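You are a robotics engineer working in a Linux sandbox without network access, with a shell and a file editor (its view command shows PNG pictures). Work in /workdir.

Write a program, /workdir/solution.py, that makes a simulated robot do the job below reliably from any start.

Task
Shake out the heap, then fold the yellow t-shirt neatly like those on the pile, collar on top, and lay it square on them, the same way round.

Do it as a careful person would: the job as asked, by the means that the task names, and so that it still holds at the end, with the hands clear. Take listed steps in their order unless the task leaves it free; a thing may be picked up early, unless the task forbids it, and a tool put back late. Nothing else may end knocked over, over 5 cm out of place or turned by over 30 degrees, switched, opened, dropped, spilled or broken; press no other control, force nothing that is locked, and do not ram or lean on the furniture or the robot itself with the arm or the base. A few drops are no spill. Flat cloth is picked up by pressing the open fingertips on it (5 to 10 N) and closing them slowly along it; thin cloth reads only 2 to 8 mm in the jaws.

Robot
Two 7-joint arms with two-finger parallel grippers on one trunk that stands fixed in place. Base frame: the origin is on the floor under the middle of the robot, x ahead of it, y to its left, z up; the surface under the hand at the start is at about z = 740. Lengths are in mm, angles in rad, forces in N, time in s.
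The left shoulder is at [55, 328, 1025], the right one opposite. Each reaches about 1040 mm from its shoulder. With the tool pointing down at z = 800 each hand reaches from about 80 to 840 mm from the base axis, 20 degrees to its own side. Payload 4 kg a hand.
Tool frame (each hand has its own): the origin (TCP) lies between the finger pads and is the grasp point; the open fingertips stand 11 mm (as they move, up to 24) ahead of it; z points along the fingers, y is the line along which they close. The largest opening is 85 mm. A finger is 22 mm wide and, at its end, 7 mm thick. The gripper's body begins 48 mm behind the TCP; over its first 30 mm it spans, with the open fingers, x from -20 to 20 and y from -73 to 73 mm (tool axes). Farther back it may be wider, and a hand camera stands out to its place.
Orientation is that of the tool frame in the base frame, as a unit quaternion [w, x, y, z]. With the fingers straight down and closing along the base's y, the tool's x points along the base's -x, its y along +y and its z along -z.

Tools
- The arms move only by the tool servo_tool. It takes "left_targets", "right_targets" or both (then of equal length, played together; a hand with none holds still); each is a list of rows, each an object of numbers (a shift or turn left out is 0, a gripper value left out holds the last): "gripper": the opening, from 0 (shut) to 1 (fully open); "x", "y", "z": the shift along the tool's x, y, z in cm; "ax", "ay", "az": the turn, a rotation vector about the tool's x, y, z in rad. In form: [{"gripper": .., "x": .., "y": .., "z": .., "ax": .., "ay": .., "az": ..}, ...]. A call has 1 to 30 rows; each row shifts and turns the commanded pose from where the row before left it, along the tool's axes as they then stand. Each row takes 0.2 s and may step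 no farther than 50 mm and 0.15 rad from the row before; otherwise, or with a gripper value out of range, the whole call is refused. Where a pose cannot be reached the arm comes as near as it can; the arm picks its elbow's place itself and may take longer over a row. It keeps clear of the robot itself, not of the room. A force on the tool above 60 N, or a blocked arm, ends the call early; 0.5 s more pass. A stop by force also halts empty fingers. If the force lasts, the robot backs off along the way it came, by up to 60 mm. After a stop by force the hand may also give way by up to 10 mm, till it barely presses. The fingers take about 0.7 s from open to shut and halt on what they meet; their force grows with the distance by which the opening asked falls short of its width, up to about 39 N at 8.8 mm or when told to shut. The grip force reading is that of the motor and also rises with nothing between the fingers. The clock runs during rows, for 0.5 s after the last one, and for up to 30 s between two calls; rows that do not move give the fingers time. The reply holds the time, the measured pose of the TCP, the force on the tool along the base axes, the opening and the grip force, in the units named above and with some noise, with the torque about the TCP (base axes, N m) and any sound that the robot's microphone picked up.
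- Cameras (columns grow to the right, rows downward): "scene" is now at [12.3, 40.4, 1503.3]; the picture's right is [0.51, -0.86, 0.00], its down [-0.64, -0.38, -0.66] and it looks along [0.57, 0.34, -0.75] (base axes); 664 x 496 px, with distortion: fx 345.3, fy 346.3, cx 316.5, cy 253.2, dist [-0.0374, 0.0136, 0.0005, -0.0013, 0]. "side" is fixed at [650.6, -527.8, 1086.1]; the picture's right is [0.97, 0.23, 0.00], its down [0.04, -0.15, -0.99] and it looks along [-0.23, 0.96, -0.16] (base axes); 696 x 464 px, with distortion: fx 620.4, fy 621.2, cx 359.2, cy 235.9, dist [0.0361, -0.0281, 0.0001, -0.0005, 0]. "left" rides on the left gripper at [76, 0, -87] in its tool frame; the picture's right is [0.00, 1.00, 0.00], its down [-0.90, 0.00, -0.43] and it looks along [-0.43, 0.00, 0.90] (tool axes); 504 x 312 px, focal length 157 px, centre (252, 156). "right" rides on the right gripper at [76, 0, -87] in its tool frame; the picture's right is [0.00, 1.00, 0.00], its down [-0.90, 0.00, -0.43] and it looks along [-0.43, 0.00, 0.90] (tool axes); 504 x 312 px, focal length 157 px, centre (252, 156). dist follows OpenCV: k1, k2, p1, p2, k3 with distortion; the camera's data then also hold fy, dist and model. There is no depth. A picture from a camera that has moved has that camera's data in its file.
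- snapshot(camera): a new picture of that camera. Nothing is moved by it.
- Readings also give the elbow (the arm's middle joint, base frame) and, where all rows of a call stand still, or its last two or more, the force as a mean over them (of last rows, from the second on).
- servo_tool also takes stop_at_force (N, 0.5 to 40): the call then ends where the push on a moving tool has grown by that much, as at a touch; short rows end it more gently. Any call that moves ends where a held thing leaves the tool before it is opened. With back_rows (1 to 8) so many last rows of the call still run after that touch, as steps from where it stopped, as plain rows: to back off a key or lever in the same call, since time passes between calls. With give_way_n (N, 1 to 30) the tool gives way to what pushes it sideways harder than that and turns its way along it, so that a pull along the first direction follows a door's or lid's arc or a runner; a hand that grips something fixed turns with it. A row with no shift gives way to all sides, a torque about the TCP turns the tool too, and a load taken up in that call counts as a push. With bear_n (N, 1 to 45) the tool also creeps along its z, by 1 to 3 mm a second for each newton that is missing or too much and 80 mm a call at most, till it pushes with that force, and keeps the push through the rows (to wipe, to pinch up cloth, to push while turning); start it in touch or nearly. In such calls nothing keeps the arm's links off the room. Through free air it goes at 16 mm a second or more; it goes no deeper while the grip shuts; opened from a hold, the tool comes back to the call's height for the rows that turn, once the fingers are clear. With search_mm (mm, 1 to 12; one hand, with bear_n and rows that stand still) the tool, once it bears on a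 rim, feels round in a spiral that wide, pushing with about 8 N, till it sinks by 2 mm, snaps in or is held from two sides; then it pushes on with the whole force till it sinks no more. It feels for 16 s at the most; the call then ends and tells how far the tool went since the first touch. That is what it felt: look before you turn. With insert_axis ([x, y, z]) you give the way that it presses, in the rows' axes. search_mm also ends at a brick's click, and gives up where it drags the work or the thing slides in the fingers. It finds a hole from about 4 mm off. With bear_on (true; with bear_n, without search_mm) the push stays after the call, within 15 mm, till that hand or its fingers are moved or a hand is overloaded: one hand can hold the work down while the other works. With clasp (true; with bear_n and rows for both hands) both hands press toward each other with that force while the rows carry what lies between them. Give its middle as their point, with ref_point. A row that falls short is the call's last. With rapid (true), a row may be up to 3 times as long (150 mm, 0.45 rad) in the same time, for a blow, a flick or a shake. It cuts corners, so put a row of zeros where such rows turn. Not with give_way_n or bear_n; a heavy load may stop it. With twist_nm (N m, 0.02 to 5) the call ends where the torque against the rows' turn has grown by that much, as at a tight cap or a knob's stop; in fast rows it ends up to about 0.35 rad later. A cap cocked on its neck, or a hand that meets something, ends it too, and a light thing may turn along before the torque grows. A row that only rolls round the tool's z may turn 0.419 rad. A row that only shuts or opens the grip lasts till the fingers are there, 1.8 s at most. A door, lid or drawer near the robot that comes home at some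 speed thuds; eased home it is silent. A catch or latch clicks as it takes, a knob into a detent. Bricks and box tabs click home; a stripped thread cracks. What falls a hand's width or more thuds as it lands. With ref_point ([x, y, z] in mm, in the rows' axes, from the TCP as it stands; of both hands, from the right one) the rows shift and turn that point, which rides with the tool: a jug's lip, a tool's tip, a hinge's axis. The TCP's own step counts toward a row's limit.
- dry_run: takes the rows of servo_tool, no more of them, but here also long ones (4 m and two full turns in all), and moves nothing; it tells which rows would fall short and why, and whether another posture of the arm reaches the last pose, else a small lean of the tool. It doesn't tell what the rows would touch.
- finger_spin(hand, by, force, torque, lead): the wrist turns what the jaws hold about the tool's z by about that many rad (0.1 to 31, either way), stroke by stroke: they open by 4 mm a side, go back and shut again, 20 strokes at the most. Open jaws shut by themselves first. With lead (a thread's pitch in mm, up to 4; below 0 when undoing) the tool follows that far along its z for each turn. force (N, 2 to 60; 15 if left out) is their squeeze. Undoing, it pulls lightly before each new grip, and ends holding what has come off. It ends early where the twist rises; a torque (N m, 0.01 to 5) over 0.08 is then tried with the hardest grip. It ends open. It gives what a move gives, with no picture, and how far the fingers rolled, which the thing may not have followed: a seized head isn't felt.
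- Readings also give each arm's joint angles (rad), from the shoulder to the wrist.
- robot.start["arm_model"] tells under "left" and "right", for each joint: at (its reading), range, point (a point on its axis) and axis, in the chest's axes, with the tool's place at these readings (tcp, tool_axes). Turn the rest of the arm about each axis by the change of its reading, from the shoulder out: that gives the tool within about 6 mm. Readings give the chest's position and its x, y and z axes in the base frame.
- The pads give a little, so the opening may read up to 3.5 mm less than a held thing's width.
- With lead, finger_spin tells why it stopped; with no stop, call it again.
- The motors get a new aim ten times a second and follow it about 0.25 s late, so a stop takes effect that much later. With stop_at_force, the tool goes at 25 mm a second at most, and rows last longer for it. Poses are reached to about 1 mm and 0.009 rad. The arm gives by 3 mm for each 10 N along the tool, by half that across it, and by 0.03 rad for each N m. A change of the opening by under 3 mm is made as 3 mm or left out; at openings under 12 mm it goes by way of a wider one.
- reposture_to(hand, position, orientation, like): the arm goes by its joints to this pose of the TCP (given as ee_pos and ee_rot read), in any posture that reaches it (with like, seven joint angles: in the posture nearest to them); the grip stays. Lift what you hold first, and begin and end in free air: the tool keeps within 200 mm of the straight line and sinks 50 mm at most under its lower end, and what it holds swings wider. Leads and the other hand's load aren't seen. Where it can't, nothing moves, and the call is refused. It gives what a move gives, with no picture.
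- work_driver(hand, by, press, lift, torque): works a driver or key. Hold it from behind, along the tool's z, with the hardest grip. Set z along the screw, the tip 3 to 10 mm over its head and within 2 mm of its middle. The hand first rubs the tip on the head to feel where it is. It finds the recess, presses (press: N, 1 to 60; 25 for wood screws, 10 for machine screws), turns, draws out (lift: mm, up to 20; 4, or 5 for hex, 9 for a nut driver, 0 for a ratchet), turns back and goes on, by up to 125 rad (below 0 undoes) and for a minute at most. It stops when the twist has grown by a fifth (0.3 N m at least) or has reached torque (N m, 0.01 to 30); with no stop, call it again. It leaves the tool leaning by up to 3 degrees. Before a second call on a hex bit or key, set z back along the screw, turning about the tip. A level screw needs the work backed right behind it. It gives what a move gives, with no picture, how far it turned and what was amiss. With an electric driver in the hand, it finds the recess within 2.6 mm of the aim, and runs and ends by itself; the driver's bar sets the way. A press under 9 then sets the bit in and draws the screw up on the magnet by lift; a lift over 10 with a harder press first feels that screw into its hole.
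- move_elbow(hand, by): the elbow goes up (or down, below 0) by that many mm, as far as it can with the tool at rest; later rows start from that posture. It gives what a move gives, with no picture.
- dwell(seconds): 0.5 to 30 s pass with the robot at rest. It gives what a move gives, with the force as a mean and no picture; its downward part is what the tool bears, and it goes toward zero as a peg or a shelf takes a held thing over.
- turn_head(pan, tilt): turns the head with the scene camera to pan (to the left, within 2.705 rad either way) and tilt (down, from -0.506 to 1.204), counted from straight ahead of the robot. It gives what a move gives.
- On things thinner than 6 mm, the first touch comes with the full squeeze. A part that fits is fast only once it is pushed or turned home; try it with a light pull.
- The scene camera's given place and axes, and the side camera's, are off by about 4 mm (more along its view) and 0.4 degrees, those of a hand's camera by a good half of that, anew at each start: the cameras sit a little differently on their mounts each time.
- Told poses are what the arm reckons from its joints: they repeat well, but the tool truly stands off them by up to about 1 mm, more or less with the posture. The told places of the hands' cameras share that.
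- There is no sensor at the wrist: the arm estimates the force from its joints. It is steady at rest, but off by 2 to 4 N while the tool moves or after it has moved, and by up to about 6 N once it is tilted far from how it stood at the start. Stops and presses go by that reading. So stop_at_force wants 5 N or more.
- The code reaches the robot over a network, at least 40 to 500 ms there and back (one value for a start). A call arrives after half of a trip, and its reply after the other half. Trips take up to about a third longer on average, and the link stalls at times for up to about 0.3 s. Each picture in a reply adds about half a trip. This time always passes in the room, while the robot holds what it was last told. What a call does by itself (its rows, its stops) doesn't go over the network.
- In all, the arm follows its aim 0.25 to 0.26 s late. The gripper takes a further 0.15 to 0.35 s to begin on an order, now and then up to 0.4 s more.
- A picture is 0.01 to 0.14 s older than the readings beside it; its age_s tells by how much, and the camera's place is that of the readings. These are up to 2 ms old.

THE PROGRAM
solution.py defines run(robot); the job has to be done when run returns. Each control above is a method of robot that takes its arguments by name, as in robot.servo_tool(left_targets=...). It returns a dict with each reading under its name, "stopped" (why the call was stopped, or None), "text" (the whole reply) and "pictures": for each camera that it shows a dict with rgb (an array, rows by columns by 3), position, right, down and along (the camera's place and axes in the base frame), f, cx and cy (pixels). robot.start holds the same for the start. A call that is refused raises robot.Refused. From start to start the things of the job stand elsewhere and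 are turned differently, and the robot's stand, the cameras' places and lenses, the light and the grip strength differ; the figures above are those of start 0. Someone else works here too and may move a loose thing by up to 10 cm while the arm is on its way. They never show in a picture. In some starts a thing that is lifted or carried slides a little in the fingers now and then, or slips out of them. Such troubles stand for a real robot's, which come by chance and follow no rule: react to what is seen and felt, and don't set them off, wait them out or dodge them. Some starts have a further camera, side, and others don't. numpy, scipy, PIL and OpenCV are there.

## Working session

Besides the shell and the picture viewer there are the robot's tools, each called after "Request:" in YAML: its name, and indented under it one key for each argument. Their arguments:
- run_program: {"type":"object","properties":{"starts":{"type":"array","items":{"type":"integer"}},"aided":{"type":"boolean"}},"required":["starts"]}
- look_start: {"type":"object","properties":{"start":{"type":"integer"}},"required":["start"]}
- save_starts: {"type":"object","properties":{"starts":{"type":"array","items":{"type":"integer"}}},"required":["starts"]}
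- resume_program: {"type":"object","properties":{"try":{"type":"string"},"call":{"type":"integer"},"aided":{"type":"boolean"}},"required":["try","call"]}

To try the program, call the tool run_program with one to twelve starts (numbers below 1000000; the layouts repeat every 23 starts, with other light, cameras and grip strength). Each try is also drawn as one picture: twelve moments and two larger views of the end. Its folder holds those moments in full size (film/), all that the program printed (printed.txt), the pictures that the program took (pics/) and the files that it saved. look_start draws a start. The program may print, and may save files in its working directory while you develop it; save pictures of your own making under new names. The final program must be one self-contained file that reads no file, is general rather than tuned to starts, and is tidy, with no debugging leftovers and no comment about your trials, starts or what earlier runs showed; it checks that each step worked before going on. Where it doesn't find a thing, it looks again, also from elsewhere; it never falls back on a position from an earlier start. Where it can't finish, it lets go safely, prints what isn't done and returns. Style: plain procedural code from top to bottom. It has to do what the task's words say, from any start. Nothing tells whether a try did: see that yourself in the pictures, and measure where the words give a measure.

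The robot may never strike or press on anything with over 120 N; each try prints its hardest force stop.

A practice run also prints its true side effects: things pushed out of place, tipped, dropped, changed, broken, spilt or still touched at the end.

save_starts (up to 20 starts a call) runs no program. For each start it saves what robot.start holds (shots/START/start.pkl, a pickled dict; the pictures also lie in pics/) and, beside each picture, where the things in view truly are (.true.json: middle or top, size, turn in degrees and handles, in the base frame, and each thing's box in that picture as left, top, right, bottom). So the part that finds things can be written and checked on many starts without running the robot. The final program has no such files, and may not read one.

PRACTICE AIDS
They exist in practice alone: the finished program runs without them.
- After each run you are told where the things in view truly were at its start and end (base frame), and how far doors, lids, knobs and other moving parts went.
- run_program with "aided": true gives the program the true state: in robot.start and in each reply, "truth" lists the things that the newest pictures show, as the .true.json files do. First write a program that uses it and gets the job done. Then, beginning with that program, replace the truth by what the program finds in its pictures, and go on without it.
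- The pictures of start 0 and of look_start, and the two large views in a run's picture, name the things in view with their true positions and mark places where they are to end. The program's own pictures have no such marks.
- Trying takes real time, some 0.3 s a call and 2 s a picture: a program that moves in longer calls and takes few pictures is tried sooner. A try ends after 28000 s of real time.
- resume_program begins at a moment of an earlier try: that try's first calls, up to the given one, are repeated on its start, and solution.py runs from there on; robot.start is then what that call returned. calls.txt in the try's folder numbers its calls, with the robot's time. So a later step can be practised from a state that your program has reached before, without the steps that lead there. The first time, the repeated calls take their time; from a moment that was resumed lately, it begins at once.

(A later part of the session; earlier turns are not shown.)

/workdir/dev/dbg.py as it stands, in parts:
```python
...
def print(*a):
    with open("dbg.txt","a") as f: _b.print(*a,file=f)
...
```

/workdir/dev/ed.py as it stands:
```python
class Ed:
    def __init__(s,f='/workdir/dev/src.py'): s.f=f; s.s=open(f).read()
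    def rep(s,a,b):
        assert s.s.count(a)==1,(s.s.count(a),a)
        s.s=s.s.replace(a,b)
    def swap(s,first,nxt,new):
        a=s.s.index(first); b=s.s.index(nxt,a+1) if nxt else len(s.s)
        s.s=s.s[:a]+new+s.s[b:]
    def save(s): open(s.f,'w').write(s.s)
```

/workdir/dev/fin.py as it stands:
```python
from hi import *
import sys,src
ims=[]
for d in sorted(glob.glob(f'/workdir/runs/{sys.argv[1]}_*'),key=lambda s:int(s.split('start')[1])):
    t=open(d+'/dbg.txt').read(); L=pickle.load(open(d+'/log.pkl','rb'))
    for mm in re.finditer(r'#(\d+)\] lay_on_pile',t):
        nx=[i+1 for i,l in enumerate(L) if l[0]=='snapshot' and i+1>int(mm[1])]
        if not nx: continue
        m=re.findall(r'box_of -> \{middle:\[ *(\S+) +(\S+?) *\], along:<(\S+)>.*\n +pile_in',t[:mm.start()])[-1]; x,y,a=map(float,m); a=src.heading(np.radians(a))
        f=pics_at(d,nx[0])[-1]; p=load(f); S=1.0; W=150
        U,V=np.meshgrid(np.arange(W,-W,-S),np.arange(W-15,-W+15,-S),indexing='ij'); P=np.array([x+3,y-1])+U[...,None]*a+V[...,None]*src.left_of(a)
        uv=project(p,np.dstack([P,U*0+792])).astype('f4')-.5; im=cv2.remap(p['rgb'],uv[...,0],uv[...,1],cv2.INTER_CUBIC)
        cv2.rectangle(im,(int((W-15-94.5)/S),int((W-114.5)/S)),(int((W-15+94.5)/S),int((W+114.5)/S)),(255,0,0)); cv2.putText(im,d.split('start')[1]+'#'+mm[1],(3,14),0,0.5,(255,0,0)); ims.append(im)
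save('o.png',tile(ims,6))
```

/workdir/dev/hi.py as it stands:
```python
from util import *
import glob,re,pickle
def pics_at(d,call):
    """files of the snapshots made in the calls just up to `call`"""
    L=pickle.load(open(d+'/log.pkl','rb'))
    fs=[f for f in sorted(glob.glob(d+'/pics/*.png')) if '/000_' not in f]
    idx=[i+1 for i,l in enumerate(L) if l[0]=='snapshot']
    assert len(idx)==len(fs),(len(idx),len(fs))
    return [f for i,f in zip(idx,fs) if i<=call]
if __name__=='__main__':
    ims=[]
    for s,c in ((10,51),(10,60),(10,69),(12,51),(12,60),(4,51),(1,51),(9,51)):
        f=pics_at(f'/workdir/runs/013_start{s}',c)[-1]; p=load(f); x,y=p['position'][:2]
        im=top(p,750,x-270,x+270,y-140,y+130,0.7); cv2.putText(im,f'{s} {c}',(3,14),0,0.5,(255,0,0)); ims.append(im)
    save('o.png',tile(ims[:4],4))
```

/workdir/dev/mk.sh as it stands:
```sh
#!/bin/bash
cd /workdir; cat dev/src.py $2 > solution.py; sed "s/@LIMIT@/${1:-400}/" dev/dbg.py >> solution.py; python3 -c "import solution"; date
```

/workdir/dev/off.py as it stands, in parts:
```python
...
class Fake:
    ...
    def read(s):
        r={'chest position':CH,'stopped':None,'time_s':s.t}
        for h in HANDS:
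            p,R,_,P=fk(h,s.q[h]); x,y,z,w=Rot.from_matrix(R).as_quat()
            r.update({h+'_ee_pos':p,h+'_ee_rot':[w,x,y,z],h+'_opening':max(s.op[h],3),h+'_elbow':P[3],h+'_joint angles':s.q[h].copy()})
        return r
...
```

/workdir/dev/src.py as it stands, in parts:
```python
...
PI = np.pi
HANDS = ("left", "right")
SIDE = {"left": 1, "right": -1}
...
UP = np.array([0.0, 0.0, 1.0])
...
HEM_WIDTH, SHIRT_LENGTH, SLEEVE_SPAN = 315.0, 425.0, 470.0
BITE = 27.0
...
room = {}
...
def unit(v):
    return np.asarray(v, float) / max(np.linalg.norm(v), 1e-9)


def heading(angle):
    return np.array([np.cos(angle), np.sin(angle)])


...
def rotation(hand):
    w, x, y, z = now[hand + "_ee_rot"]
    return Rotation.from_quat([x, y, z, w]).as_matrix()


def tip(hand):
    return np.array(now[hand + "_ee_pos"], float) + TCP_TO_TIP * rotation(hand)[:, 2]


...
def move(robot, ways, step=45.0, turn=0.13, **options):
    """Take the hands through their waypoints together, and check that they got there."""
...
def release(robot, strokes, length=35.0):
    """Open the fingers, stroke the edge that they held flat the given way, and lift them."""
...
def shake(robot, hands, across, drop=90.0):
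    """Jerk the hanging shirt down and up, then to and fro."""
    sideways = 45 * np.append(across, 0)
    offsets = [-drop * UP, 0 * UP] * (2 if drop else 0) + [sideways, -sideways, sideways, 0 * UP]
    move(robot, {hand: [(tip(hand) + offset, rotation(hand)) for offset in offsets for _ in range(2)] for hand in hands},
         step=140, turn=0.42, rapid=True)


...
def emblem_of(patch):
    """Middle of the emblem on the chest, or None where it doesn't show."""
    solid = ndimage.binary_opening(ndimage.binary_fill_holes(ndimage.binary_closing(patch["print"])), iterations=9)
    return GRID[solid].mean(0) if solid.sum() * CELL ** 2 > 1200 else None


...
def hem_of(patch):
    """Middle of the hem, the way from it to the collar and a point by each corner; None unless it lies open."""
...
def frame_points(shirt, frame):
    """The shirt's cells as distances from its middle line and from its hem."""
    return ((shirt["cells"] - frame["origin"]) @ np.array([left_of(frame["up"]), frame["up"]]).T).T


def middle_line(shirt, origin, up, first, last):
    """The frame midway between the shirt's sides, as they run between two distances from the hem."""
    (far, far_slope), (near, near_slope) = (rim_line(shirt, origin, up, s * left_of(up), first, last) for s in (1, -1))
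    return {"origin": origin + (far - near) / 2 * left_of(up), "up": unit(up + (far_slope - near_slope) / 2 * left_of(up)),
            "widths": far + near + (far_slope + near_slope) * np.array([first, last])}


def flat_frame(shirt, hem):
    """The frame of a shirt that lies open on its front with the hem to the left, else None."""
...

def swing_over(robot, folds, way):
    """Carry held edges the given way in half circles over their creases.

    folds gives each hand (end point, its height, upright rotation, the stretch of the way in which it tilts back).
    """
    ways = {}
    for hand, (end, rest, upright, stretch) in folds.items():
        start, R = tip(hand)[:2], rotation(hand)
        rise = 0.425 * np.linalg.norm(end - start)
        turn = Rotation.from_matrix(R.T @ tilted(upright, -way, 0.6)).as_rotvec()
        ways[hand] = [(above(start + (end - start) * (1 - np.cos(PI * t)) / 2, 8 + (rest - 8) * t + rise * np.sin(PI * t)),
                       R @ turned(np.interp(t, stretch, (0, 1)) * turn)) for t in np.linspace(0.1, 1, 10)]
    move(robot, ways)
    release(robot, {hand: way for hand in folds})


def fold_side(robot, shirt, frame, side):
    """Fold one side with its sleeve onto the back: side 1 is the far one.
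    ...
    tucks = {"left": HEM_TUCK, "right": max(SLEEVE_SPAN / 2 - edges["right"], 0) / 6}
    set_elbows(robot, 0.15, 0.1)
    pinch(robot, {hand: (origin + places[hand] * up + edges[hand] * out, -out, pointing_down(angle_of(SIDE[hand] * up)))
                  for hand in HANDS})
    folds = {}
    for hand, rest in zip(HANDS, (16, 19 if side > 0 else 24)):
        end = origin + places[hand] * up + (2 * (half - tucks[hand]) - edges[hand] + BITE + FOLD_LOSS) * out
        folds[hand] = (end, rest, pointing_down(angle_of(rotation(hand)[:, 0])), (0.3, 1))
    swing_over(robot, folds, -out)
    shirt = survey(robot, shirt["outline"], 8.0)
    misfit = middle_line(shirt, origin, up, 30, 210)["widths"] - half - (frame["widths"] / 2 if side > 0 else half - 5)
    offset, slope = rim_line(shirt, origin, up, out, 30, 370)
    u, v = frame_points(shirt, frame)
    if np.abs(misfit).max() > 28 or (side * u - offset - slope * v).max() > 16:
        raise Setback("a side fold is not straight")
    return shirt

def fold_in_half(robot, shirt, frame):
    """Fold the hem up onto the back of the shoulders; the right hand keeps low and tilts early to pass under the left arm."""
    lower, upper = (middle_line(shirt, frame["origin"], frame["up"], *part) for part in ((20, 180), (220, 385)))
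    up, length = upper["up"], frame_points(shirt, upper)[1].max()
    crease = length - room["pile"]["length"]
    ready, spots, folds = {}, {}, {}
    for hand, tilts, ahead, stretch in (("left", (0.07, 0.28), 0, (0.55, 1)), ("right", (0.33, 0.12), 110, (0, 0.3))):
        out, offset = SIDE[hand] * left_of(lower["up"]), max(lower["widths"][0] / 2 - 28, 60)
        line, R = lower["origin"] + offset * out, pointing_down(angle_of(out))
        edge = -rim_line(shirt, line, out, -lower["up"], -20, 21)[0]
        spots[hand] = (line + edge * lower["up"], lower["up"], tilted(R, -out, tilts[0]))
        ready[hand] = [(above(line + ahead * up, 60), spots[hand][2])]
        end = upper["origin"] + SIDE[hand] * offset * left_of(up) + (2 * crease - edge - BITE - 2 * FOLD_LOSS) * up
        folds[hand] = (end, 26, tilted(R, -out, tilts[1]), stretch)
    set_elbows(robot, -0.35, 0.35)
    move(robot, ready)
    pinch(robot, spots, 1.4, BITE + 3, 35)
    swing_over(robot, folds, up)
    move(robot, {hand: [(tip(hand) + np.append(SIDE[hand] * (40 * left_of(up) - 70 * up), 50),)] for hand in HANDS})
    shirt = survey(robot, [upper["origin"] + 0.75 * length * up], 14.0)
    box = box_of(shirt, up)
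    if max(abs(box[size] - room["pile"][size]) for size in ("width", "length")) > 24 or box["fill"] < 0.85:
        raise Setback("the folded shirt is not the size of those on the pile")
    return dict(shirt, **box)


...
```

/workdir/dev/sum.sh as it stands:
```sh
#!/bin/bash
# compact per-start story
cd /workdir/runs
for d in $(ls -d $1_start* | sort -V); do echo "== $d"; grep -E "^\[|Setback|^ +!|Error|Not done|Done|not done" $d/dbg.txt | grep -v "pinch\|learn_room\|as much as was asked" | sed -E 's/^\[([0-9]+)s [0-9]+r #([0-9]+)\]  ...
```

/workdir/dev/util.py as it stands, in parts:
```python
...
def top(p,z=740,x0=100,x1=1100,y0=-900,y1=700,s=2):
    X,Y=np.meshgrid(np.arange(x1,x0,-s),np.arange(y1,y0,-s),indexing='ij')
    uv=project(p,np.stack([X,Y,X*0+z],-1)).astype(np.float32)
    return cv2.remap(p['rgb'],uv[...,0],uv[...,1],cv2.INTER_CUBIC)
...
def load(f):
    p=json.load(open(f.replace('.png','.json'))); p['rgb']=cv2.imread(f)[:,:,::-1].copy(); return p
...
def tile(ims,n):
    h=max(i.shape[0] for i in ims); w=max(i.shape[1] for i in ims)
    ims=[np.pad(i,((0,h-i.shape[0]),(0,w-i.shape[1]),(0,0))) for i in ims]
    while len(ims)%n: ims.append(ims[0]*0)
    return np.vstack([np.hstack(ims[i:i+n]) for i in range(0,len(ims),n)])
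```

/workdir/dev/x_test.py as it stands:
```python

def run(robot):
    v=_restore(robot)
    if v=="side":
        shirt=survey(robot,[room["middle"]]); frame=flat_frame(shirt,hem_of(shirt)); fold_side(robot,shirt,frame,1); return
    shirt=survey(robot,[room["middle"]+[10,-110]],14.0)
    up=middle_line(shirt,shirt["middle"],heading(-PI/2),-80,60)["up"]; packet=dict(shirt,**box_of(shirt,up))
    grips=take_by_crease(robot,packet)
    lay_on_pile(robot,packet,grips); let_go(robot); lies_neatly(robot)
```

View /workdir/dev/o.png

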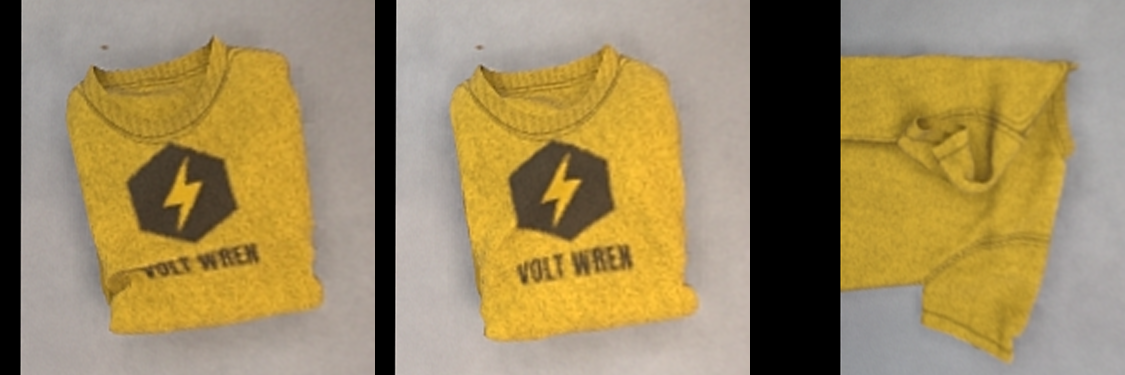

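```bash
cd /workdir/dev && python3 - <<'E'
from ed import Ed
e=Ed()
e.swap('def release','def shake(','''def release(robot, strokes, length=35.0):
    """Open the fingers, stroke the edge that they held flat the given way, and lift them.

    Fingers that stand side by side for the stroke open wide, or they would drag the cloth along.
    """
    ways = {}
    for hand, way in strokes.items():
        _, closing, ahead = np.append(way, 0) @ rotation(hand)
        here, opening = tip(hand) + 17 * max(ahead, 0) * UP, 20 if abs(closing) > 0.6 else 75
        ways[hand] = [(here + np.append(gone * way, rise), None, opening)
                      for gone, rise in ((2, 0), (4, 0), (6, 0), (length / 2, 2), (length, 6), (length + 5, 45))]
    move(robot, ways)


''')
e.save()
E
./mk.sh 2000 "dev/x_rooms.py dev/x_test.py"
```

```text
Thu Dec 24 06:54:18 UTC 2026
```

Request:
resume_program:
  try: "023_start48"
  call: 58

```text
start 48: the program ran to its end; ended at 155 s after 12 calls; force stops 0; side effects: none; picture: runs/028_start48/film.png
truly, at the start (base frame, mm): yellow t-shirt middle [691.0, 347.0, 772.0], its own corners (two of the hem, then the upper outer ends) [[685.0, 426.0, 741.0], [695.0, 353.0, 741.0], [594.0, 295.0, 741.0], [767.0, 403.0, 741.0]], the middle of its top edge [671.0, 262.0, 745.0], 20% lying open
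truly, at the end (base frame, mm): yellow t-shirt middle [586.0, 33.0, 747.0], its own corners (two of the hem, then the upper outer ends) [[455.0, 249.0, 747.0], [602.0, 253.0, 746.0], [608.0, -34.0, 767.0], [420.0, -97.0, 754.0]], the middle of its top edge [656.0, -157.0, 742.0], 61% lying open; folded yellow t-shirt middle [592.0, -463.0, 771.0], turned -96.0 degrees; folded yellow t-shirt middle [602.0, -465.0, 750.0], turned -98.0 degrees
```

```bash
cd /workdir/dev && cut -c1-200 ../runs/028_start48/dbg.txt | tail -4; python3 - <<'E'
from hi import *
ims=[]
for f in pics_at(f'/workdir/runs/028_start48',99)[1::2]:
    ims.append(top(load(f),748,390,900,-210,165,1))
save('o.png',tile(ims,2))
E
```

```text
    raise Setback("a side fold is not straight")
<run_path>.Setback: a side fold is not straight

room {table:739.90, edge:352.00, pile:{middle:[ 590.2 -461.9], along:<-5.7>, length:215.25, width:180.91, height:40.80}, middle:[607.  50.]} max elbow y 283.9 real 69
```

View /workdir/dev/o.png

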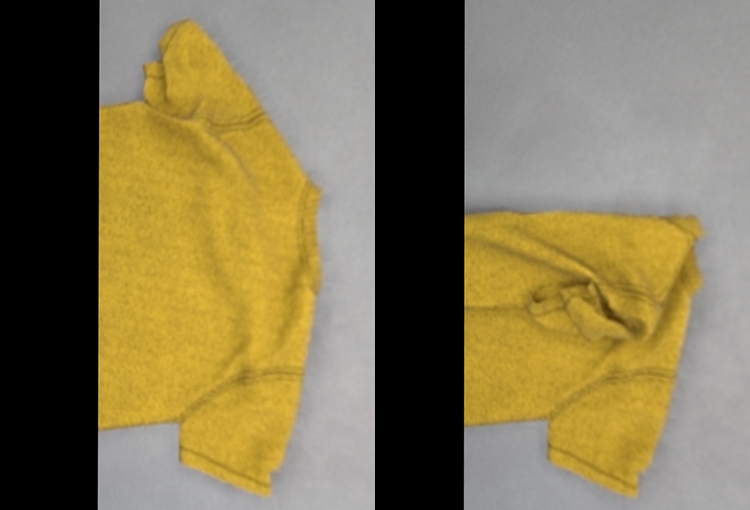

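```bash
cd /workdir/dev && python3 - <<'E'
from ed import Ed
e=Ed()
e.swap('def release','def shake(','''def release(robot, strokes, length=35.0):
    """Open the fingers, stroke the edge that they held flat the given way, and lift them."""
    ways = {}
    for hand, way in strokes.items():
        here = tip(hand) + 17 * max(rotation(hand)[:2, 2] @ way, 0) * UP
        ways[hand] = [(here + np.append(gone * way, rise), None, 20)
                      for gone, rise in ((2, 0), (4, 0), (6, 0), (length / 2, 2), (length, 6), (length + 5, 45))]
    move(robot, ways)


''')
e.rep('''def swing_over(robot, folds, way):
    """Carry held edges the given way in half circles over their creases.
''','''def swing_over(robot, folds, way, arch):
    """Carry held edges the given way over their creases, in arcs whose height is arch times their span.
''')
e.rep("rise = 0.425 *","rise = arch *")
e.rep("swing_over(robot, folds, -out)","swing_over(robot, folds, -out, 0.26)")
e.rep("swing_over(robot, folds, up)","swing_over(robot, folds, up, 0.37)")
e.save()
s=open('x_test.py').read()
s=s.replace("fold_side(robot,shirt,frame,1); return","shirt=fold_side(robot,shirt,frame,1); shirt=fold_side(robot,shirt,frame,-1); fold_in_half(robot,shirt,frame); return")
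open('x_test.py','w').write(s)
E
python3 off.py 24 half; ./mk.sh 2000 "dev/x_rooms.py dev/x_test.py"
```

```text
== c_half right elbow y -658.0
  gap 30.09 palm-palm fold_in_half:861/swing_over:809/release:318 n=7 seed10 L[ 683 -158  833] R[ 570 -180  830] q3 0.2 -1.1
  gap 33.08 palm-palm fold_in_half:861/swing_over:808 n=2 seed10 L[ 682 -120  788] R[ 567 -140  785] q3 0.2 -1.0
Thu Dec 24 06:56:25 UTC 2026
```

Request:
resume_program:
  try: "023_start48"
  call: 58

```text
start 48: the program ran to its end; ended at 189 s after 32 calls; force stops 0; side effects: none; picture: runs/029_start48/film.png
truly, at the start (base frame, mm): yellow t-shirt middle [691.0, 347.0, 772.0], its own corners (two of the hem, then the upper outer ends) [[685.0, 426.0, 741.0], [695.0, 353.0, 741.0], [594.0, 295.0, 741.0], [767.0, 403.0, 741.0]], the middle of its top edge [671.0, 262.0, 745.0], 20% lying open
truly, at the end (base frame, mm): yellow t-shirt middle [630.0, -35.0, 755.0], its own corners (two of the hem, then the upper outer ends) [[611.0, -134.0, 750.0], [658.0, -133.0, 752.0], [635.0, -32.0, 763.0], [672.0, -64.0, 757.0]], the middle of its top edge [659.0, -145.0, 742.0], 25% lying open; folded yellow t-shirt middle [592.0, -463.0, 771.0], turned -96.0 degrees; folded yellow t-shirt middle [602.0, -465.0, 750.0], turned -98.0 degrees
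```

```bash
cd /workdir/dev && grep -E "middle_line|box_of|Setback|!" ../runs/029_start48/dbg.txt | cut -c1-200 ; python3 - <<'E'
from hi import *
ims=[]
for f in pics_at(f'/workdir/runs/029_start48',99)[3::2]:
    ims.append(top(load(f),748,390,800,-210,125,1))
save('o.png',tile(ims,3))
E
```

```text
     middle_line -> {origin:[609.2 255.9], up:<-84.1>, widths:[318.4 318.2]}
     middle_line -> {origin:[578.9 252.8], up:<-85.4>, widths:[237.  232.8]}
     middle_line -> {origin:[612.9 256.3], up:<-86.2>, widths:[167.1 168.7]}
     middle_line -> {origin:[612.4 256.3], up:<-86.0>, widths:[165.  169.9]}
     middle_line -> {origin:[628.6 257.9], up:<-89.3>, widths:[170.9 156.4]}
     box_of -> {middle:[629.3 -45.2], along:<-89.3>, length:219.12, width:182.53, fill:0.90}
```

View /workdir/dev/o.png

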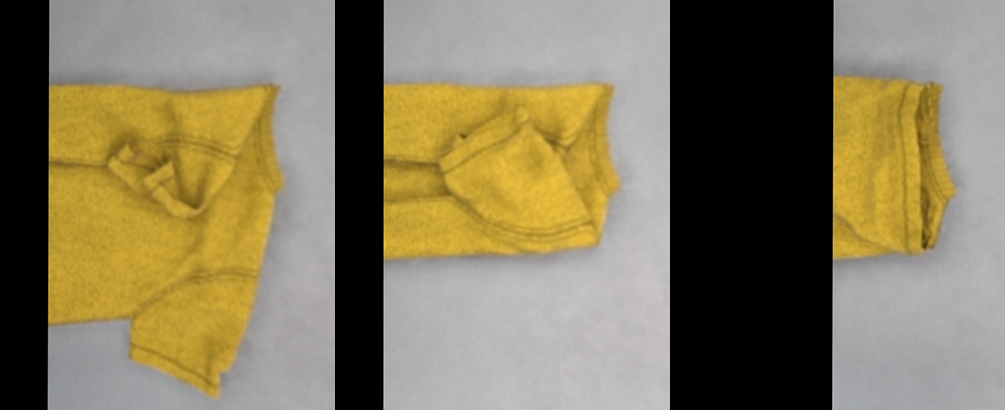

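```bash
cd /workdir/dev && python3 - <<'E'
from ed import Ed
e=Ed()
e.swap('def release','def shake(','''def release(robot, strokes):
    """Open the fingers, lay the edge that they held flat with a level stroke, and lift them."""
    ways = {}
    for hand, stroke in strokes.items():
        here = tip(hand) + 17 * max(rotation(hand)[:2, 2] @ unit(stroke), 0) * UP
        ways[hand] = [(here + np.append(part * stroke, rise), None, 20)
                      for part, rise in ((0.05, 0), (0.1, 0), (0.15, 0), (0.5, 2), (1, 6), (1.12, 45))]
    move(robot, ways)


''')
e.rep("release(robot, {hand: heading(SIDE[hand] * PI / 2)})","release(robot, {hand: 35 * heading(SIDE[hand] * PI / 2)})")
e.rep("release(robot, {hand: heading(PI / 2) for hand in HANDS}, 50)","release(robot, {hand: 50 * heading(PI / 2) for hand in HANDS})")
e.rep("    release(robot, {hand: way for hand in folds})\n","")
e.rep("    swing_over(robot, folds, -out, 0.26)\n",'    swing_over(robot, folds, -out, 0.3)\n    release(robot, {"left": -35 * out, "right": -8 * out})\n')
e.rep("    swing_over(robot, folds, up, 0.37)\n",'    swing_over(robot, folds, up, 0.37)\n    release(robot, {hand: 35 * up for hand in HANDS})\n')
e.save()
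E
./mk.sh 2000 "dev/x_rooms.py dev/x_test.py"
```

```text
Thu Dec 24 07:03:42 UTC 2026
```

Request:
resume_program:
  try: "023_start48"
  call: 58

```text
start 48: the program ran to its end; ended at 191 s after 32 calls; force stops 0; side effects: none; picture: runs/030_start48/film.png
truly, at the start (base frame, mm): yellow t-shirt middle [691.0, 347.0, 772.0], its own corners (two of the hem, then the upper outer ends) [[685.0, 426.0, 741.0], [695.0, 353.0, 741.0], [594.0, 295.0, 741.0], [767.0, 403.0, 741.0]], the middle of its top edge [671.0, 262.0, 745.0], 20% lying open
truly, at the end (base frame, mm): yellow t-shirt middle [631.0, -36.0, 754.0], its own corners (two of the hem, then the upper outer ends) [[613.0, -132.0, 747.0], [645.0, -126.0, 744.0], [641.0, -32.0, 761.0], [673.0, -72.0, 758.0]], the middle of its top edge [660.0, -147.0, 742.0], 25% lying open; folded yellow t-shirt middle [592.0, -463.0, 771.0], turned -96.0 degrees; folded yellow t-shirt middle [602.0, -465.0, 750.0], turned -98.0 degrees
```

```bash
cd /workdir/dev && grep -E "middle_line|box_of|Setback|!" ../runs/030_start48/dbg.txt | cut -c1-200 ; python3 - <<'E'
from hi import *
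ims=[]
for f in pics_at(f'/workdir/runs/030_start48',99)[3::2]:
    ims.append(top(load(f),748,390,800,-210,125,1))
save('o.png',tile(ims,3))
E
```

```text
     middle_line -> {origin:[609.2 255.9], up:<-84.1>, widths:[318.4 318.2]}
     middle_line -> {origin:[572.7 252.2], up:<-84.4>, widths:[233.6 230.2]}
     middle_line -> {origin:[609.9 256. ], up:<-85.9>, widths:[159. 167.]}
     middle_line -> {origin:[609.9 256. ], up:<-85.9>, widths:[156.5 167.6]}
     middle_line -> {origin:[627.2 257.8], up:<-89.1>, widths:[165.2 151.2]}
     box_of -> {middle:[628.8 -45.2], along:<-89.1>, length:219.38, width:174.50, fill:0.93}
```

View /workdir/dev/o.png

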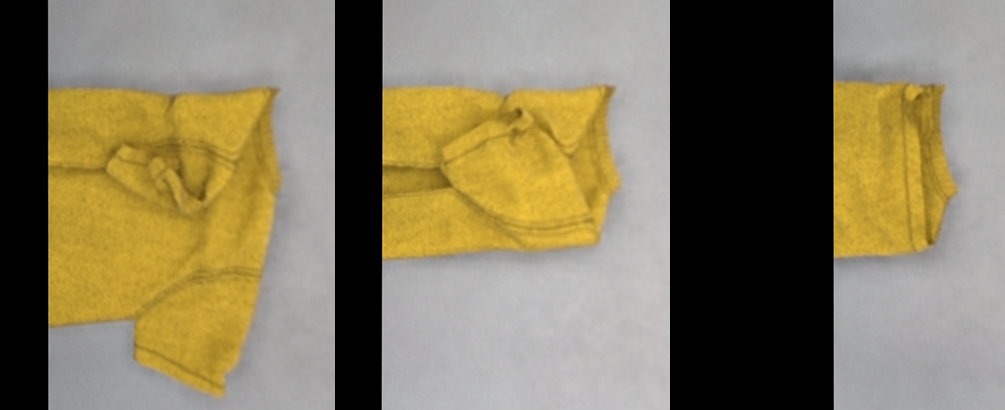

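```bash
cd /workdir/dev && python3 - <<'E'
from ed import Ed
e=Ed()
e.rep('    swing_over(robot, folds, -out, 0.3)\n    release(robot, {"left": -35 * out, "right": -8 * out})\n',"    swing_over(robot, folds, -out, 0.28)\n")
e.rep('    release(robot, {hand: 35 * up for hand in HANDS})\n','')
e.rep('''for t in np.linspace(0.1, 1, 10)]
    move(robot, ways)
''','''for t in np.linspace(0.1, 1, 10)]
    move(robot, ways)
    release(robot, {hand: 35 * way for hand in folds})
''')
e.rep('''        end = origin + places[hand] * up + (2 * (half - tucks[hand]) - edges[hand] + BITE + FOLD_LOSS) * out
''','''        loss = FOLD_LOSS if abs(rotation(hand)[:2, 1] @ out) > 0.8 else SIDE_GRIP_LOSS
        end = origin + places[hand] * up + (2 * (half - tucks[hand]) - edges[hand] + BITE + loss) * out
''')
e.rep('''FOLD_LOSS = 10.0
HEM_TUCK = 14.0
''','''HEM_TUCK = 14.0

# The cloth that goes into the bend of a fold; pinched from the side, it bends once more at the jaws.
FOLD_LOSS, SIDE_GRIP_LOSS = 10.0, 52.0
''')
e.rep("@ inward < -0.2:","@ inward < -0.25:")
e.save()
E
./mk.sh 2000 "dev/x_rooms.py dev/x_test.py"
```

```text
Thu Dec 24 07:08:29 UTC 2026
```

Request:
resume_program:
  try: "023_start48"
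  call: 58

```text
start 48: the program ran to its end; ended at 191 s after 32 calls; force stops 0; side effects: none; picture: runs/031_start48/film.png
truly, at the start (base frame, mm): yellow t-shirt middle [691.0, 347.0, 772.0], its own corners (two of the hem, then the upper outer ends) [[685.0, 426.0, 741.0], [695.0, 353.0, 741.0], [594.0, 295.0, 741.0], [767.0, 403.0, 741.0]], the middle of its top edge [671.0, 262.0, 745.0], 20% lying open
truly, at the end (base frame, mm): yellow t-shirt middle [640.0, -34.0, 755.0], its own corners (two of the hem, then the upper outer ends) [[627.0, -133.0, 746.0], [666.0, -125.0, 752.0], [651.0, -24.0, 762.0], [675.0, -66.0, 761.0]], the middle of its top edge [656.0, -148.0, 742.0], 27% lying open; folded yellow t-shirt middle [592.0, -463.0, 771.0], turned -96.0 degrees; folded yellow t-shirt middle [602.0, -465.0, 750.0], turned -98.0 degrees
```

```bash
cd /workdir/dev && grep -E "middle_line|box_of|Setback|!" ../runs/031_start48/dbg.txt | cut -c1-200 ; python3 - <<'E'
from hi import *
ims=[]
for f in pics_at(f'/workdir/runs/031_start48',99)[3::2]:
    ims.append(top(load(f),748,390,800,-210,125,1))
save('o.png',tile(ims,3))
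E
```

```text
     middle_line -> {origin:[609.2 255.9], up:<-84.1>, widths:[318.4 318.2]}
     middle_line -> {origin:[573.2 252.2], up:<-83.1>, widths:[233.4 240.6]}
     middle_line -> {origin:[608.3 255.8], up:<-83.8>, widths:[161.3 177.9]}
     middle_line -> {origin:[608.6 255.9], up:<-83.9>, widths:[158.7 176.6]}
     middle_line -> {origin:[625.4 257.6], up:<-87.1>, widths:[175.5 175.5]}
     box_of -> {middle:[637.8 -44.1], along:<-87.1>, length:218.69, width:181.34, fill:0.94}
```

View /workdir/dev/o.png

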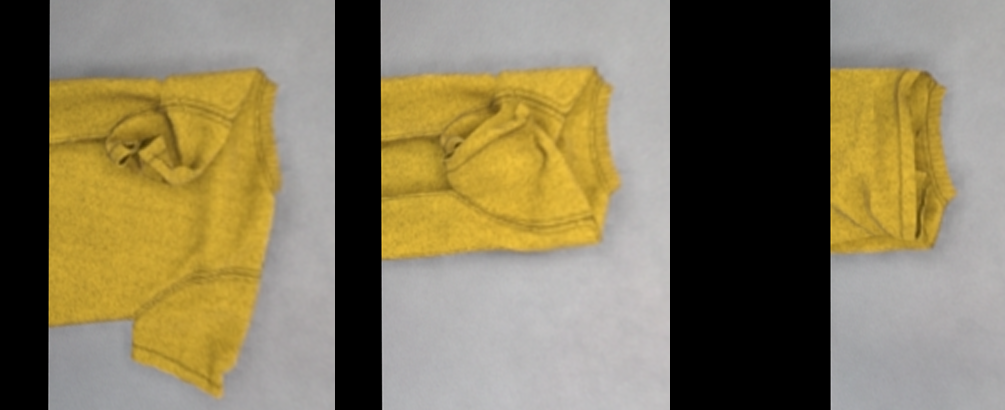

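```bash
cd /workdir/dev && cat > t15.py <<'E'
from hi import *
import src
from src import *
out=pickle.load(open('/tmp/spreads.pkl','rb')); rows=[]; ims=[]
for name,sh,col,tr in out:
    if name[-1]!='l' or name[:3]<'021': continue
    room['middle']=sh['middle']; hem=hem_of(sh); fr=flat_frame(sh,hem)
    if not fr:
        print('not flat',name); continue
    u,v=frame_points(sh,fr); b=u[v>v.max()-11]
    rows.append((np.ptp(b),(b.min()+b.max())/2,u[v>v.max()-35].mean(),v.max()))
print(np.array(rows).round().astype(int).tolist())
E
python3 t15.py
```

```text
not flat 022/33#46l
not flat 023/29#46l
not flat 023/42#183l
[[118, 3, 1, 429], [104, 7, 10, 435], [44, 33, 16, 429], [118, 2, 7, 431], [130, 16, 14, 430], [114, 2, 6, 436], [126, 4, 0, 428], [134, 5, 1, 419], [130, -1, 2, 431], [128, -7, 1, 430], [108, 2, 4, 432], [68, 30, 16, 428], [116, 8, 6, 423], [108, 9, 8, 429], [142, 17, 14, 428], [122, -1, 0, 430], [112, 4, 9, 437], [116, -5, -1, 434], [118, -5, -3, 433], [94, 12, 8, 441], [110, 7, 6, 433], [146, 7, 2, 423], [128, 4, 5, 429], [114, -5, -2, 434], [102, 10, 12, 433], [130, 3, 3, 432], [118, 0, -1, 429], [116, -11, -6, 430], [122, -8, -6, 436], [122, 1, -4, 425], [122, 3, 7, 434], [72, 20, 15, 427], [114, 9, 6, 437], [112, 9, 9, 433], [42, 46, 18, 432], [178, 6, 5, 413], [115, 0, -2, 437], [114, 4, -2, 427], [118, 6, 8, 427], [118, -5, -5, 436], [141, -5, -4, 423], [116, 10, -1, 426], [104, 4, 1, 433], [126, 2, 4, 431], [107, 21, 12, 420]]
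```

```bash
cd /workdir/dev && python3 - <<'E'
from ed import Ed
e=Ed()
e.swap('def flat_frame','def shake_out','''def flat_frame(shirt, hem):
    """The frame from the middle of the hem to the collar, if the shirt lies open on its front with the hem to the left."""
    if hem is None or emblem_of(shirt) is not None or hem["up"][1] > -0.9:
        return None
    frame = middle_line(shirt, hem["middle"], hem["up"], 30, 210)
    u, v = frame_points(shirt, frame)
    if v.max() < 0.94 * SHIRT_LENGTH or frame["widths"].min() < 0.9 * HEM_WIDTH:
        return None
    collar, shoulders = v > v.max() - 35, u[v > 320]
    if abs(u[collar].mean()) > 20 or min(shoulders.max(), -shoulders.min()) < 0.48 * HEM_WIDTH:
        return None
    if np.linalg.norm(shirt["middle"] - room["middle"]) > 110:
        return None
    return dict(frame, up=unit(shirt["cells"][collar].mean(0) - frame["origin"]))


''')
e.save()
E
python3 off.py 6 fold; ./mk.sh 620
```

```text
== c_fold right elbow y -660.0
  gap 29.78 palm-palm fold_in_half:869/swing_over:816/release:320 n=3 seed3 L[ 659 -131  833] R[ 543 -144  830] q3 0.2 -1.1
  gap 33.32 cam-palm take_by_crease:889/pinch:305 n=3 seed3 L[544  85 862] R[654  37 858] q3 0.5 -0.6
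  gap 34.21 wrist-wrist fold_in_half:869/swing_over:815 n=2 seed3 L[659 -94 789] R[ 542 -105  785] q3 0.2 -1.0
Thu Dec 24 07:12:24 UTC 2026
```

Request:
run_program:
  starts: [71,50,65,56,46,61,63,53,55,58,60,68]
  aided: false

```text
start 71: the program ran to its end; ended at 623 s after 230 calls; force stops 0; side effects: tee is still touched; picture: runs/032_start71/film.png
truly, at the start (base frame, mm): yellow t-shirt middle [691.0, 346.0, 772.0], its own corners (two of the hem, then the upper outer ends) [[685.0, 425.0, 741.0], [695.0, 353.0, 741.0], [594.0, 294.0, 741.0], [767.0, 403.0, 741.0]], the middle of its top edge [671.0, 262.0, 745.0], 20% lying open
truly, at the end (base frame, mm): yellow t-shirt middle [557.0, 5.0, 754.0], its own corners (two of the hem, then the upper outer ends) [[501.0, 168.0, 745.0], [577.0, 130.0, 751.0], [428.0, -177.0, 773.0], [722.0, 94.0, 748.0]], the middle of its top edge [596.0, -109.0, 747.0], 51% lying open; folded yellow t-shirt middle [592.0, -463.0, 771.0], turned -96.0 degrees; folded yellow t-shirt middle [602.0, -465.0, 750.0], turned -98.0 degrees

start 50: the program ran to its end; ended at 269 s after 105 calls; force stops 0; side effects: none; picture: runs/032_start50/film.png
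truly, at the start (base frame, mm): yellow t-shirt middle [671.0, 347.0, 772.0], its own corners (two of the hem, then the upper outer ends) [[670.0, 426.0, 741.0], [675.0, 353.0, 741.0], [570.0, 302.0, 741.0], [750.0, 399.0, 741.0]], the middle of its top edge [645.0, 264.0, 745.0], 21% lying open
truly, at the end (base frame, mm): yellow t-shirt middle [442.0, -464.0, 796.0], its own corners (two of the hem, then the upper outer ends) [[504.0, -371.0, 786.0], [523.0, -476.0, 794.0], [491.0, -454.0, 802.0], [467.0, -495.0, 791.0]], the middle of its top edge [553.0, -402.0, 783.0], 29% lying open; folded yellow t-shirt middle [458.0, -463.0, 771.0], turned -71.0 degrees; folded yellow t-shirt middle [467.0, -453.0, 750.0], turned -74.0 degrees

start 65: the program ran to its end; ended at 252 s after 105 calls; force stops 0; side effects: none; picture: runs/032_start65/film.png
truly, at the start (base frame, mm): yellow t-shirt middle [548.0, 364.0, 772.0], its own corners (two of the hem, then the upper outer ends) [[542.0, 443.0, 741.0], [552.0, 371.0, 741.0], [451.0, 313.0, 741.0], [624.0, 421.0, 741.0]], the middle of its top edge [528.0, 280.0, 745.0], 20% lying open
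truly, at the end (base frame, mm): yellow t-shirt middle [421.0, -506.0, 795.0], its own corners (two of the hem, then the upper outer ends) [[513.0, -490.0, 794.0], [477.0, -571.0, 785.0], [466.0, -495.0, 804.0], [448.0, -549.0, 789.0]], the middle of its top edge [544.0, -537.0, 772.0], 30% lying open; folded yellow t-shirt middle [425.0, -511.0, 771.0], turned -107.0 degrees; folded yellow t-shirt middle [435.0, -510.0, 750.0], turned -110.0 degrees

start 56: the program ran to its end; ended at 484 s after 217 calls; force stops 0; side effects: none; picture: runs/032_start56/film.png
truly, at the start (base frame, mm): yellow t-shirt middle [658.0, 287.0, 772.0], its own corners (two of the hem, then the upper outer ends) [[681.0, 363.0, 741.0], [663.0, 292.0, 741.0], [548.0, 275.0, 741.0], [749.0, 312.0, 741.0]], the middle of its top edge [607.0, 216.0, 745.0], 20% lying open
truly, at the end (base frame, mm): yellow t-shirt middle [554.0, -524.0, 796.0], its own corners (two of the hem, then the upper outer ends) [[633.0, -472.0, 790.0], [655.0, -542.0, 790.0], [590.0, -508.0, 797.0], [601.0, -540.0, 789.0]], the middle of its top edge [673.0, -504.0, 783.0], 27% lying open; folded yellow t-shirt middle [564.0, -521.0, 771.0], turned -80.0 degrees; folded yellow t-shirt middle [575.0, -509.0, 750.0], turned -83.0 degrees

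start 46: the program ran to its end; ended at 261 s after 105 calls; force stops 0; side effects: none; picture: runs/032_start46/film.png
truly, at the start (base frame, mm): yellow t-shirt middle [628.0, 331.0, 772.0], its own corners (two of the hem, then the upper outer ends) [[628.0, 410.0, 741.0], [632.0, 337.0, 741.0], [527.0, 286.0, 741.0], [708.0, 382.0, 741.0]], the middle of its top edge [601.0, 248.0, 745.0], 20% lying open
truly, at the end (base frame, mm): yellow t-shirt middle [491.0, -444.0, 796.0], its own corners (two of the hem, then the upper outer ends) [[594.0, -400.0, 795.0], [572.0, -491.0, 789.0], [545.0, -425.0, 803.0], [541.0, -446.0, 800.0]], the middle of its top edge [610.0, -442.0, 783.0], 28% lying open; folded yellow t-shirt middle [501.0, -443.0, 771.0], turned -91.0 degrees; folded yellow t-shirt middle [511.0, -441.0, 750.0], turned -94.0 degrees

start 61: the program ran to its end; ended at 451 s after 190 calls; force stops 0; side effects: none; picture: runs/032_start61/film.png
truly, at the start (base frame, mm): yellow t-shirt middle [594.0, 282.0, 772.0], its own corners (two of the hem, then the upper outer ends) [[598.0, 361.0, 741.0], [598.0, 288.0, 741.0], [491.0, 243.0, 741.0], [676.0, 329.0, 741.0]], the middle of its top edge [563.0, 201.0, 745.0], 20% lying open
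truly, at the end (base frame, mm): yellow t-shirt middle [449.0, -485.0, 795.0], its own corners (two of the hem, then the upper outer ends) [[549.0, -439.0, 788.0], [535.0, -530.0, 786.0], [498.0, -472.0, 801.0], [504.0, -474.0, 795.0]], the middle of its top edge [562.0, -469.0, 783.0], 30% lying open; folded yellow t-shirt middle [454.0, -485.0, 771.0], turned -87.0 degrees; folded yellow t-shirt middle [465.0, -480.0, 750.0], turned -90.0 degrees

start 63: the program ran to its end; ended at 621 s after 241 calls; force stops 0; side effects: none; picture: runs/032_start63/film.png
truly, at the start (base frame, mm): yellow t-shirt middle [570.0, 290.0, 772.0], its own corners (two of the hem, then the upper outer ends) [[599.0, 364.0, 741.0], [576.0, 294.0, 741.0], [460.0, 286.0, 741.0], [663.0, 308.0, 741.0]], the middle of its top edge [515.0, 223.0, 745.0], 20% lying open
truly, at the end (base frame, mm): yellow t-shirt middle [499.0, 54.0, 745.0], its own corners (two of the hem, then the upper outer ends) [[349.0, 246.0, 742.0], [660.0, 275.0, 755.0], [680.0, -76.0, 772.0], [330.0, -57.0, 762.0]], the middle of its top edge [483.0, -142.0, 742.0], 90% lying open; yellow filament spool middle [880.0, 351.0, 830.0], turned -105.0 degrees; black filament spool middle [880.0, 355.0, 770.0], turned -65.0 degrees

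start 53: the program ran to its end; ended at 620 s after 236 calls; force stops 0; side effects: none; picture: runs/032_start53/film.png
truly, at the start (base frame, mm): yellow t-shirt middle [614.0, 305.0, 772.0], its own corners (two of the hem, then the upper outer ends) [[642.0, 379.0, 741.0], [620.0, 309.0, 741.0], [504.0, 299.0, 741.0], [707.0, 324.0, 741.0]], the middle of its top edge [560.0, 237.0, 745.0], 20% lying open
truly, at the end (base frame, mm): yellow t-shirt middle [510.0, -116.0, 755.0], its own corners (two of the hem, then the upper outer ends) [[504.0, 90.0, 751.0], [462.0, 34.0, 745.0], [540.0, -219.0, 749.0], [604.0, -82.0, 741.0]], the middle of its top edge [493.0, -158.0, 751.0], 32% lying open; folded yellow t-shirt middle [453.0, -445.0, 771.0], turned -86.0 degrees; folded yellow t-shirt middle [465.0, -439.0, 750.0], turned -88.0 degrees

start 55: the program ran to its end; ended at 369 s after 159 calls; force stops 0; side effects: none; picture: runs/032_start55/film.png
truly, at the start (base frame, mm): yellow t-shirt middle [585.0, 441.0, 772.0], its own corners (two of the hem, then the upper outer ends) [[555.0, 515.0, 741.0], [586.0, 449.0, 741.0], [508.0, 362.0, 741.0], [639.0, 518.0, 741.0]], the middle of its top edge [591.0, 355.0, 745.0], 20% lying open
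truly, at the end (base frame, mm): yellow t-shirt middle [434.0, -356.0, 796.0], its own corners (two of the hem, then the upper outer ends) [[497.0, -309.0, 787.0], [516.0, -392.0, 787.0], [484.0, -333.0, 809.0], [501.0, -340.0, 791.0]], the middle of its top edge [563.0, -336.0, 782.0], 32% lying open; folded yellow t-shirt middle [461.0, -346.0, 750.0], turned -84.0 degrees

start 58: the program ran to its end; ended at 240 s after 105 calls; force stops 0; side effects: none; picture: runs/032_start58/film.png
truly, at the start (base frame, mm): yellow t-shirt middle [613.0, 267.0, 772.0], its own corners (two of the hem, then the upper outer ends) [[599.0, 345.0, 741.0], [615.0, 274.0, 741.0], [521.0, 206.0, 741.0], [682.0, 331.0, 741.0]], the middle of its top edge [600.0, 181.0, 745.0], 21% lying open
truly, at the end (base frame, mm): yellow t-shirt middle [433.0, -500.0, 796.0], its own corners (two of the hem, then the upper outer ends) [[487.0, -448.0, 788.0], [530.0, -513.0, 787.0], [478.0, -455.0, 809.0], [484.0, -478.0, 802.0]], the middle of its top edge [546.0, -455.0, 783.0], 29% lying open; folded yellow t-shirt middle [449.0, -498.0, 771.0], turned -70.0 degrees; folded yellow t-shirt middle [458.0, -489.0, 750.0], turned -73.0 degrees

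start 60: the program ran to its end; ended at 240 s after 105 calls; force stops 0; side effects: none; picture: runs/032_start60/film.png
truly, at the start (base frame, mm): yellow t-shirt middle [606.0, 395.0, 772.0], its own corners (two of the hem, then the upper outer ends) [[589.0, 473.0, 741.0], [608.0, 403.0, 741.0], [516.0, 332.0, 741.0], [673.0, 461.0, 741.0]], the middle of its top edge [596.0, 309.0, 745.0], 21% lying open
truly, at the end (base frame, mm): yellow t-shirt middle [382.0, -410.0, 797.0], its own corners (two of the hem, then the upper outer ends) [[433.0, -351.0, 789.0], [458.0, -429.0, 787.0], [425.0, -389.0, 806.0], [443.0, -388.0, 797.0]], the middle of its top edge [508.0, -368.0, 783.0], 31% lying open; folded yellow t-shirt middle [402.0, -406.0, 771.0], turned -71.0 degrees; folded yellow t-shirt middle [411.0, -396.0, 750.0], turned -73.0 degrees

start 68: the program ran to its end; ended at 366 s after 152 calls; force stops 0; side effects: none; picture: runs/032_start68/film.png
truly, at the start (base frame, mm): yellow t-shirt middle [579.0, 327.0, 772.0], its own corners (two of the hem, then the upper outer ends) [[600.0, 404.0, 741.0], [584.0, 333.0, 741.0], [469.0, 313.0, 741.0], [669.0, 354.0, 741.0]], the middle of its top edge [530.0, 256.0, 745.0], 21% lying open
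truly, at the end (base frame, mm): yellow t-shirt middle [487.0, -460.0, 797.0], its own corners (two of the hem, then the upper outer ends) [[562.0, -407.0, 790.0], [579.0, -467.0, 784.0], [516.0, -417.0, 801.0], [538.0, -454.0, 808.0]], the middle of its top edge [594.0, -418.0, 783.0], 27% lying open; folded yellow t-shirt middle [500.0, -451.0, 771.0], turned -66.0 degrees; folded yellow t-shirt middle [507.0, -444.0, 750.0], turned -68.0 degrees
```

```bash
cd /workdir/dev && cat > rep.sh <<'E'
#!/bin/bash
cd /workdir/dev; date
./sum.sh $1 110 | sed -E 's/@[0-9]+#[0-9]+//g; s/open_heap lay_strip/H/g; s/lay_by_hem/hem/g; s/fold_side fold_side fold_in_half take_by_crease lay_on_pile let_go/FOLD/g; s/Done: .*/Done/' | paste - -
grep -H "overhang" ../runs/$1*/dbg.txt | sed -E 's/.*start//; s/.dbg.txt:overhang//'; grep -ho "max elbow y [0-9]*" ../runs/$1*/dbg.txt | sort | tail -1; python3 fin.py $1
E
chmod +x rep.sh; ./rep.sh 032
```

```text
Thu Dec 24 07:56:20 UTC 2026
== 032_start46	H spread hem FOLD Done
== 032_start50	H spread hem FOLD Done
== 032_start53	H lay_strip spread spread hem H spread spread hem H spread hem FOLD take_off_pile lay_strip let_go 
== 032_start55	H spread hem H spread spread hem FOLD Done
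== 032_start56	H spread hem fold_side Setback: a side fold is not straight let_go H spread spread H spread spread hem FOLD Done
== 032_start58	H spread hem FOLD Done
== 032_start60	H spread hem FOLD Done
== 032_start61	H spread hem fold_side fold_side fold_in_half Setback: the folded shirt is not the size of those on the pile let_go H lay_strip spread hem FOLD Done
== 032_start63	H lay_strip spread spread hem FOLD take_off_pile lay_strip let_go H lay_strip lay_strip spread H spread spread hem 
== 032_start65	H spread hem FOLD Done
== 032_start68	H lay_strip spread hem H spread hem FOLD Done
== 032_start71	! 1 move_elbow ['left hand OOR: row 1'] H spread hem FOLD take_off_pile lay_strip let_go H lay_strip spread H spread spread H spread spread 
46 [ 1.4 13.4  3.   5.9] [2.3 6.  1.5] [-5.2 10.5  3.8] [ 4.5 12.8]
50 [12.8 -1.3  9.8 10.2] [3.9 1.2 1.2] [-10.1   4.4  -2.7] [10.2  8.5]
53 [ 6.6 20.1  5.   7.6] [2.  6.1 4.6] [ 2.2 11.4  7.8] [-14.7  15.9]
55 [12.3 10.5  9.6 12. ] [1.6 1.9 1.1] [-3.5  3.8 -0.9] [ 6.6 15.2]
56 [1.6 7.9 1.3 5.8] [2.3 4.5 3.4] [-5.7 -6.5 -8.3] [-5.1 10.7]
58 [12.   8.4 11.4  2.2] [3.7 5.8 3.3] [-8.7 11.8 -8. ] [ 5.3 11.1]
60 [12.  12.3 16.7  8.3] [2.  2.8 0.6] [-5.3  7.4  1.3] [ 3.6 10.9]
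61 [ 9.8 15.8 -1.   6.3] [2.9 6.3 1.4] [-6.  11.6  2.1] [ 4.8 11. ]
63 [19.5 -2.   5.9 12.6] [4.2 0.7 1.7] [-8.1 -0.7 -4.6] [21.1 12.9]
65 [ 9.   4.9  2.7 15. ] [2.1 2.1 2.3] [-5.8  7.3 -5.8] [10.3 23.8]
68 [-1.5  8.3  2.8 -2.2] [1.5 2.  0.2] [-3.7  5.6  0.8] [-7.7  5. ]
71 [11.4  4.   1.8 13.3] [0.7 1.7 4.1] [ 1.3  4.9 11.5] [18.  21.6]
max elbow y 423
```

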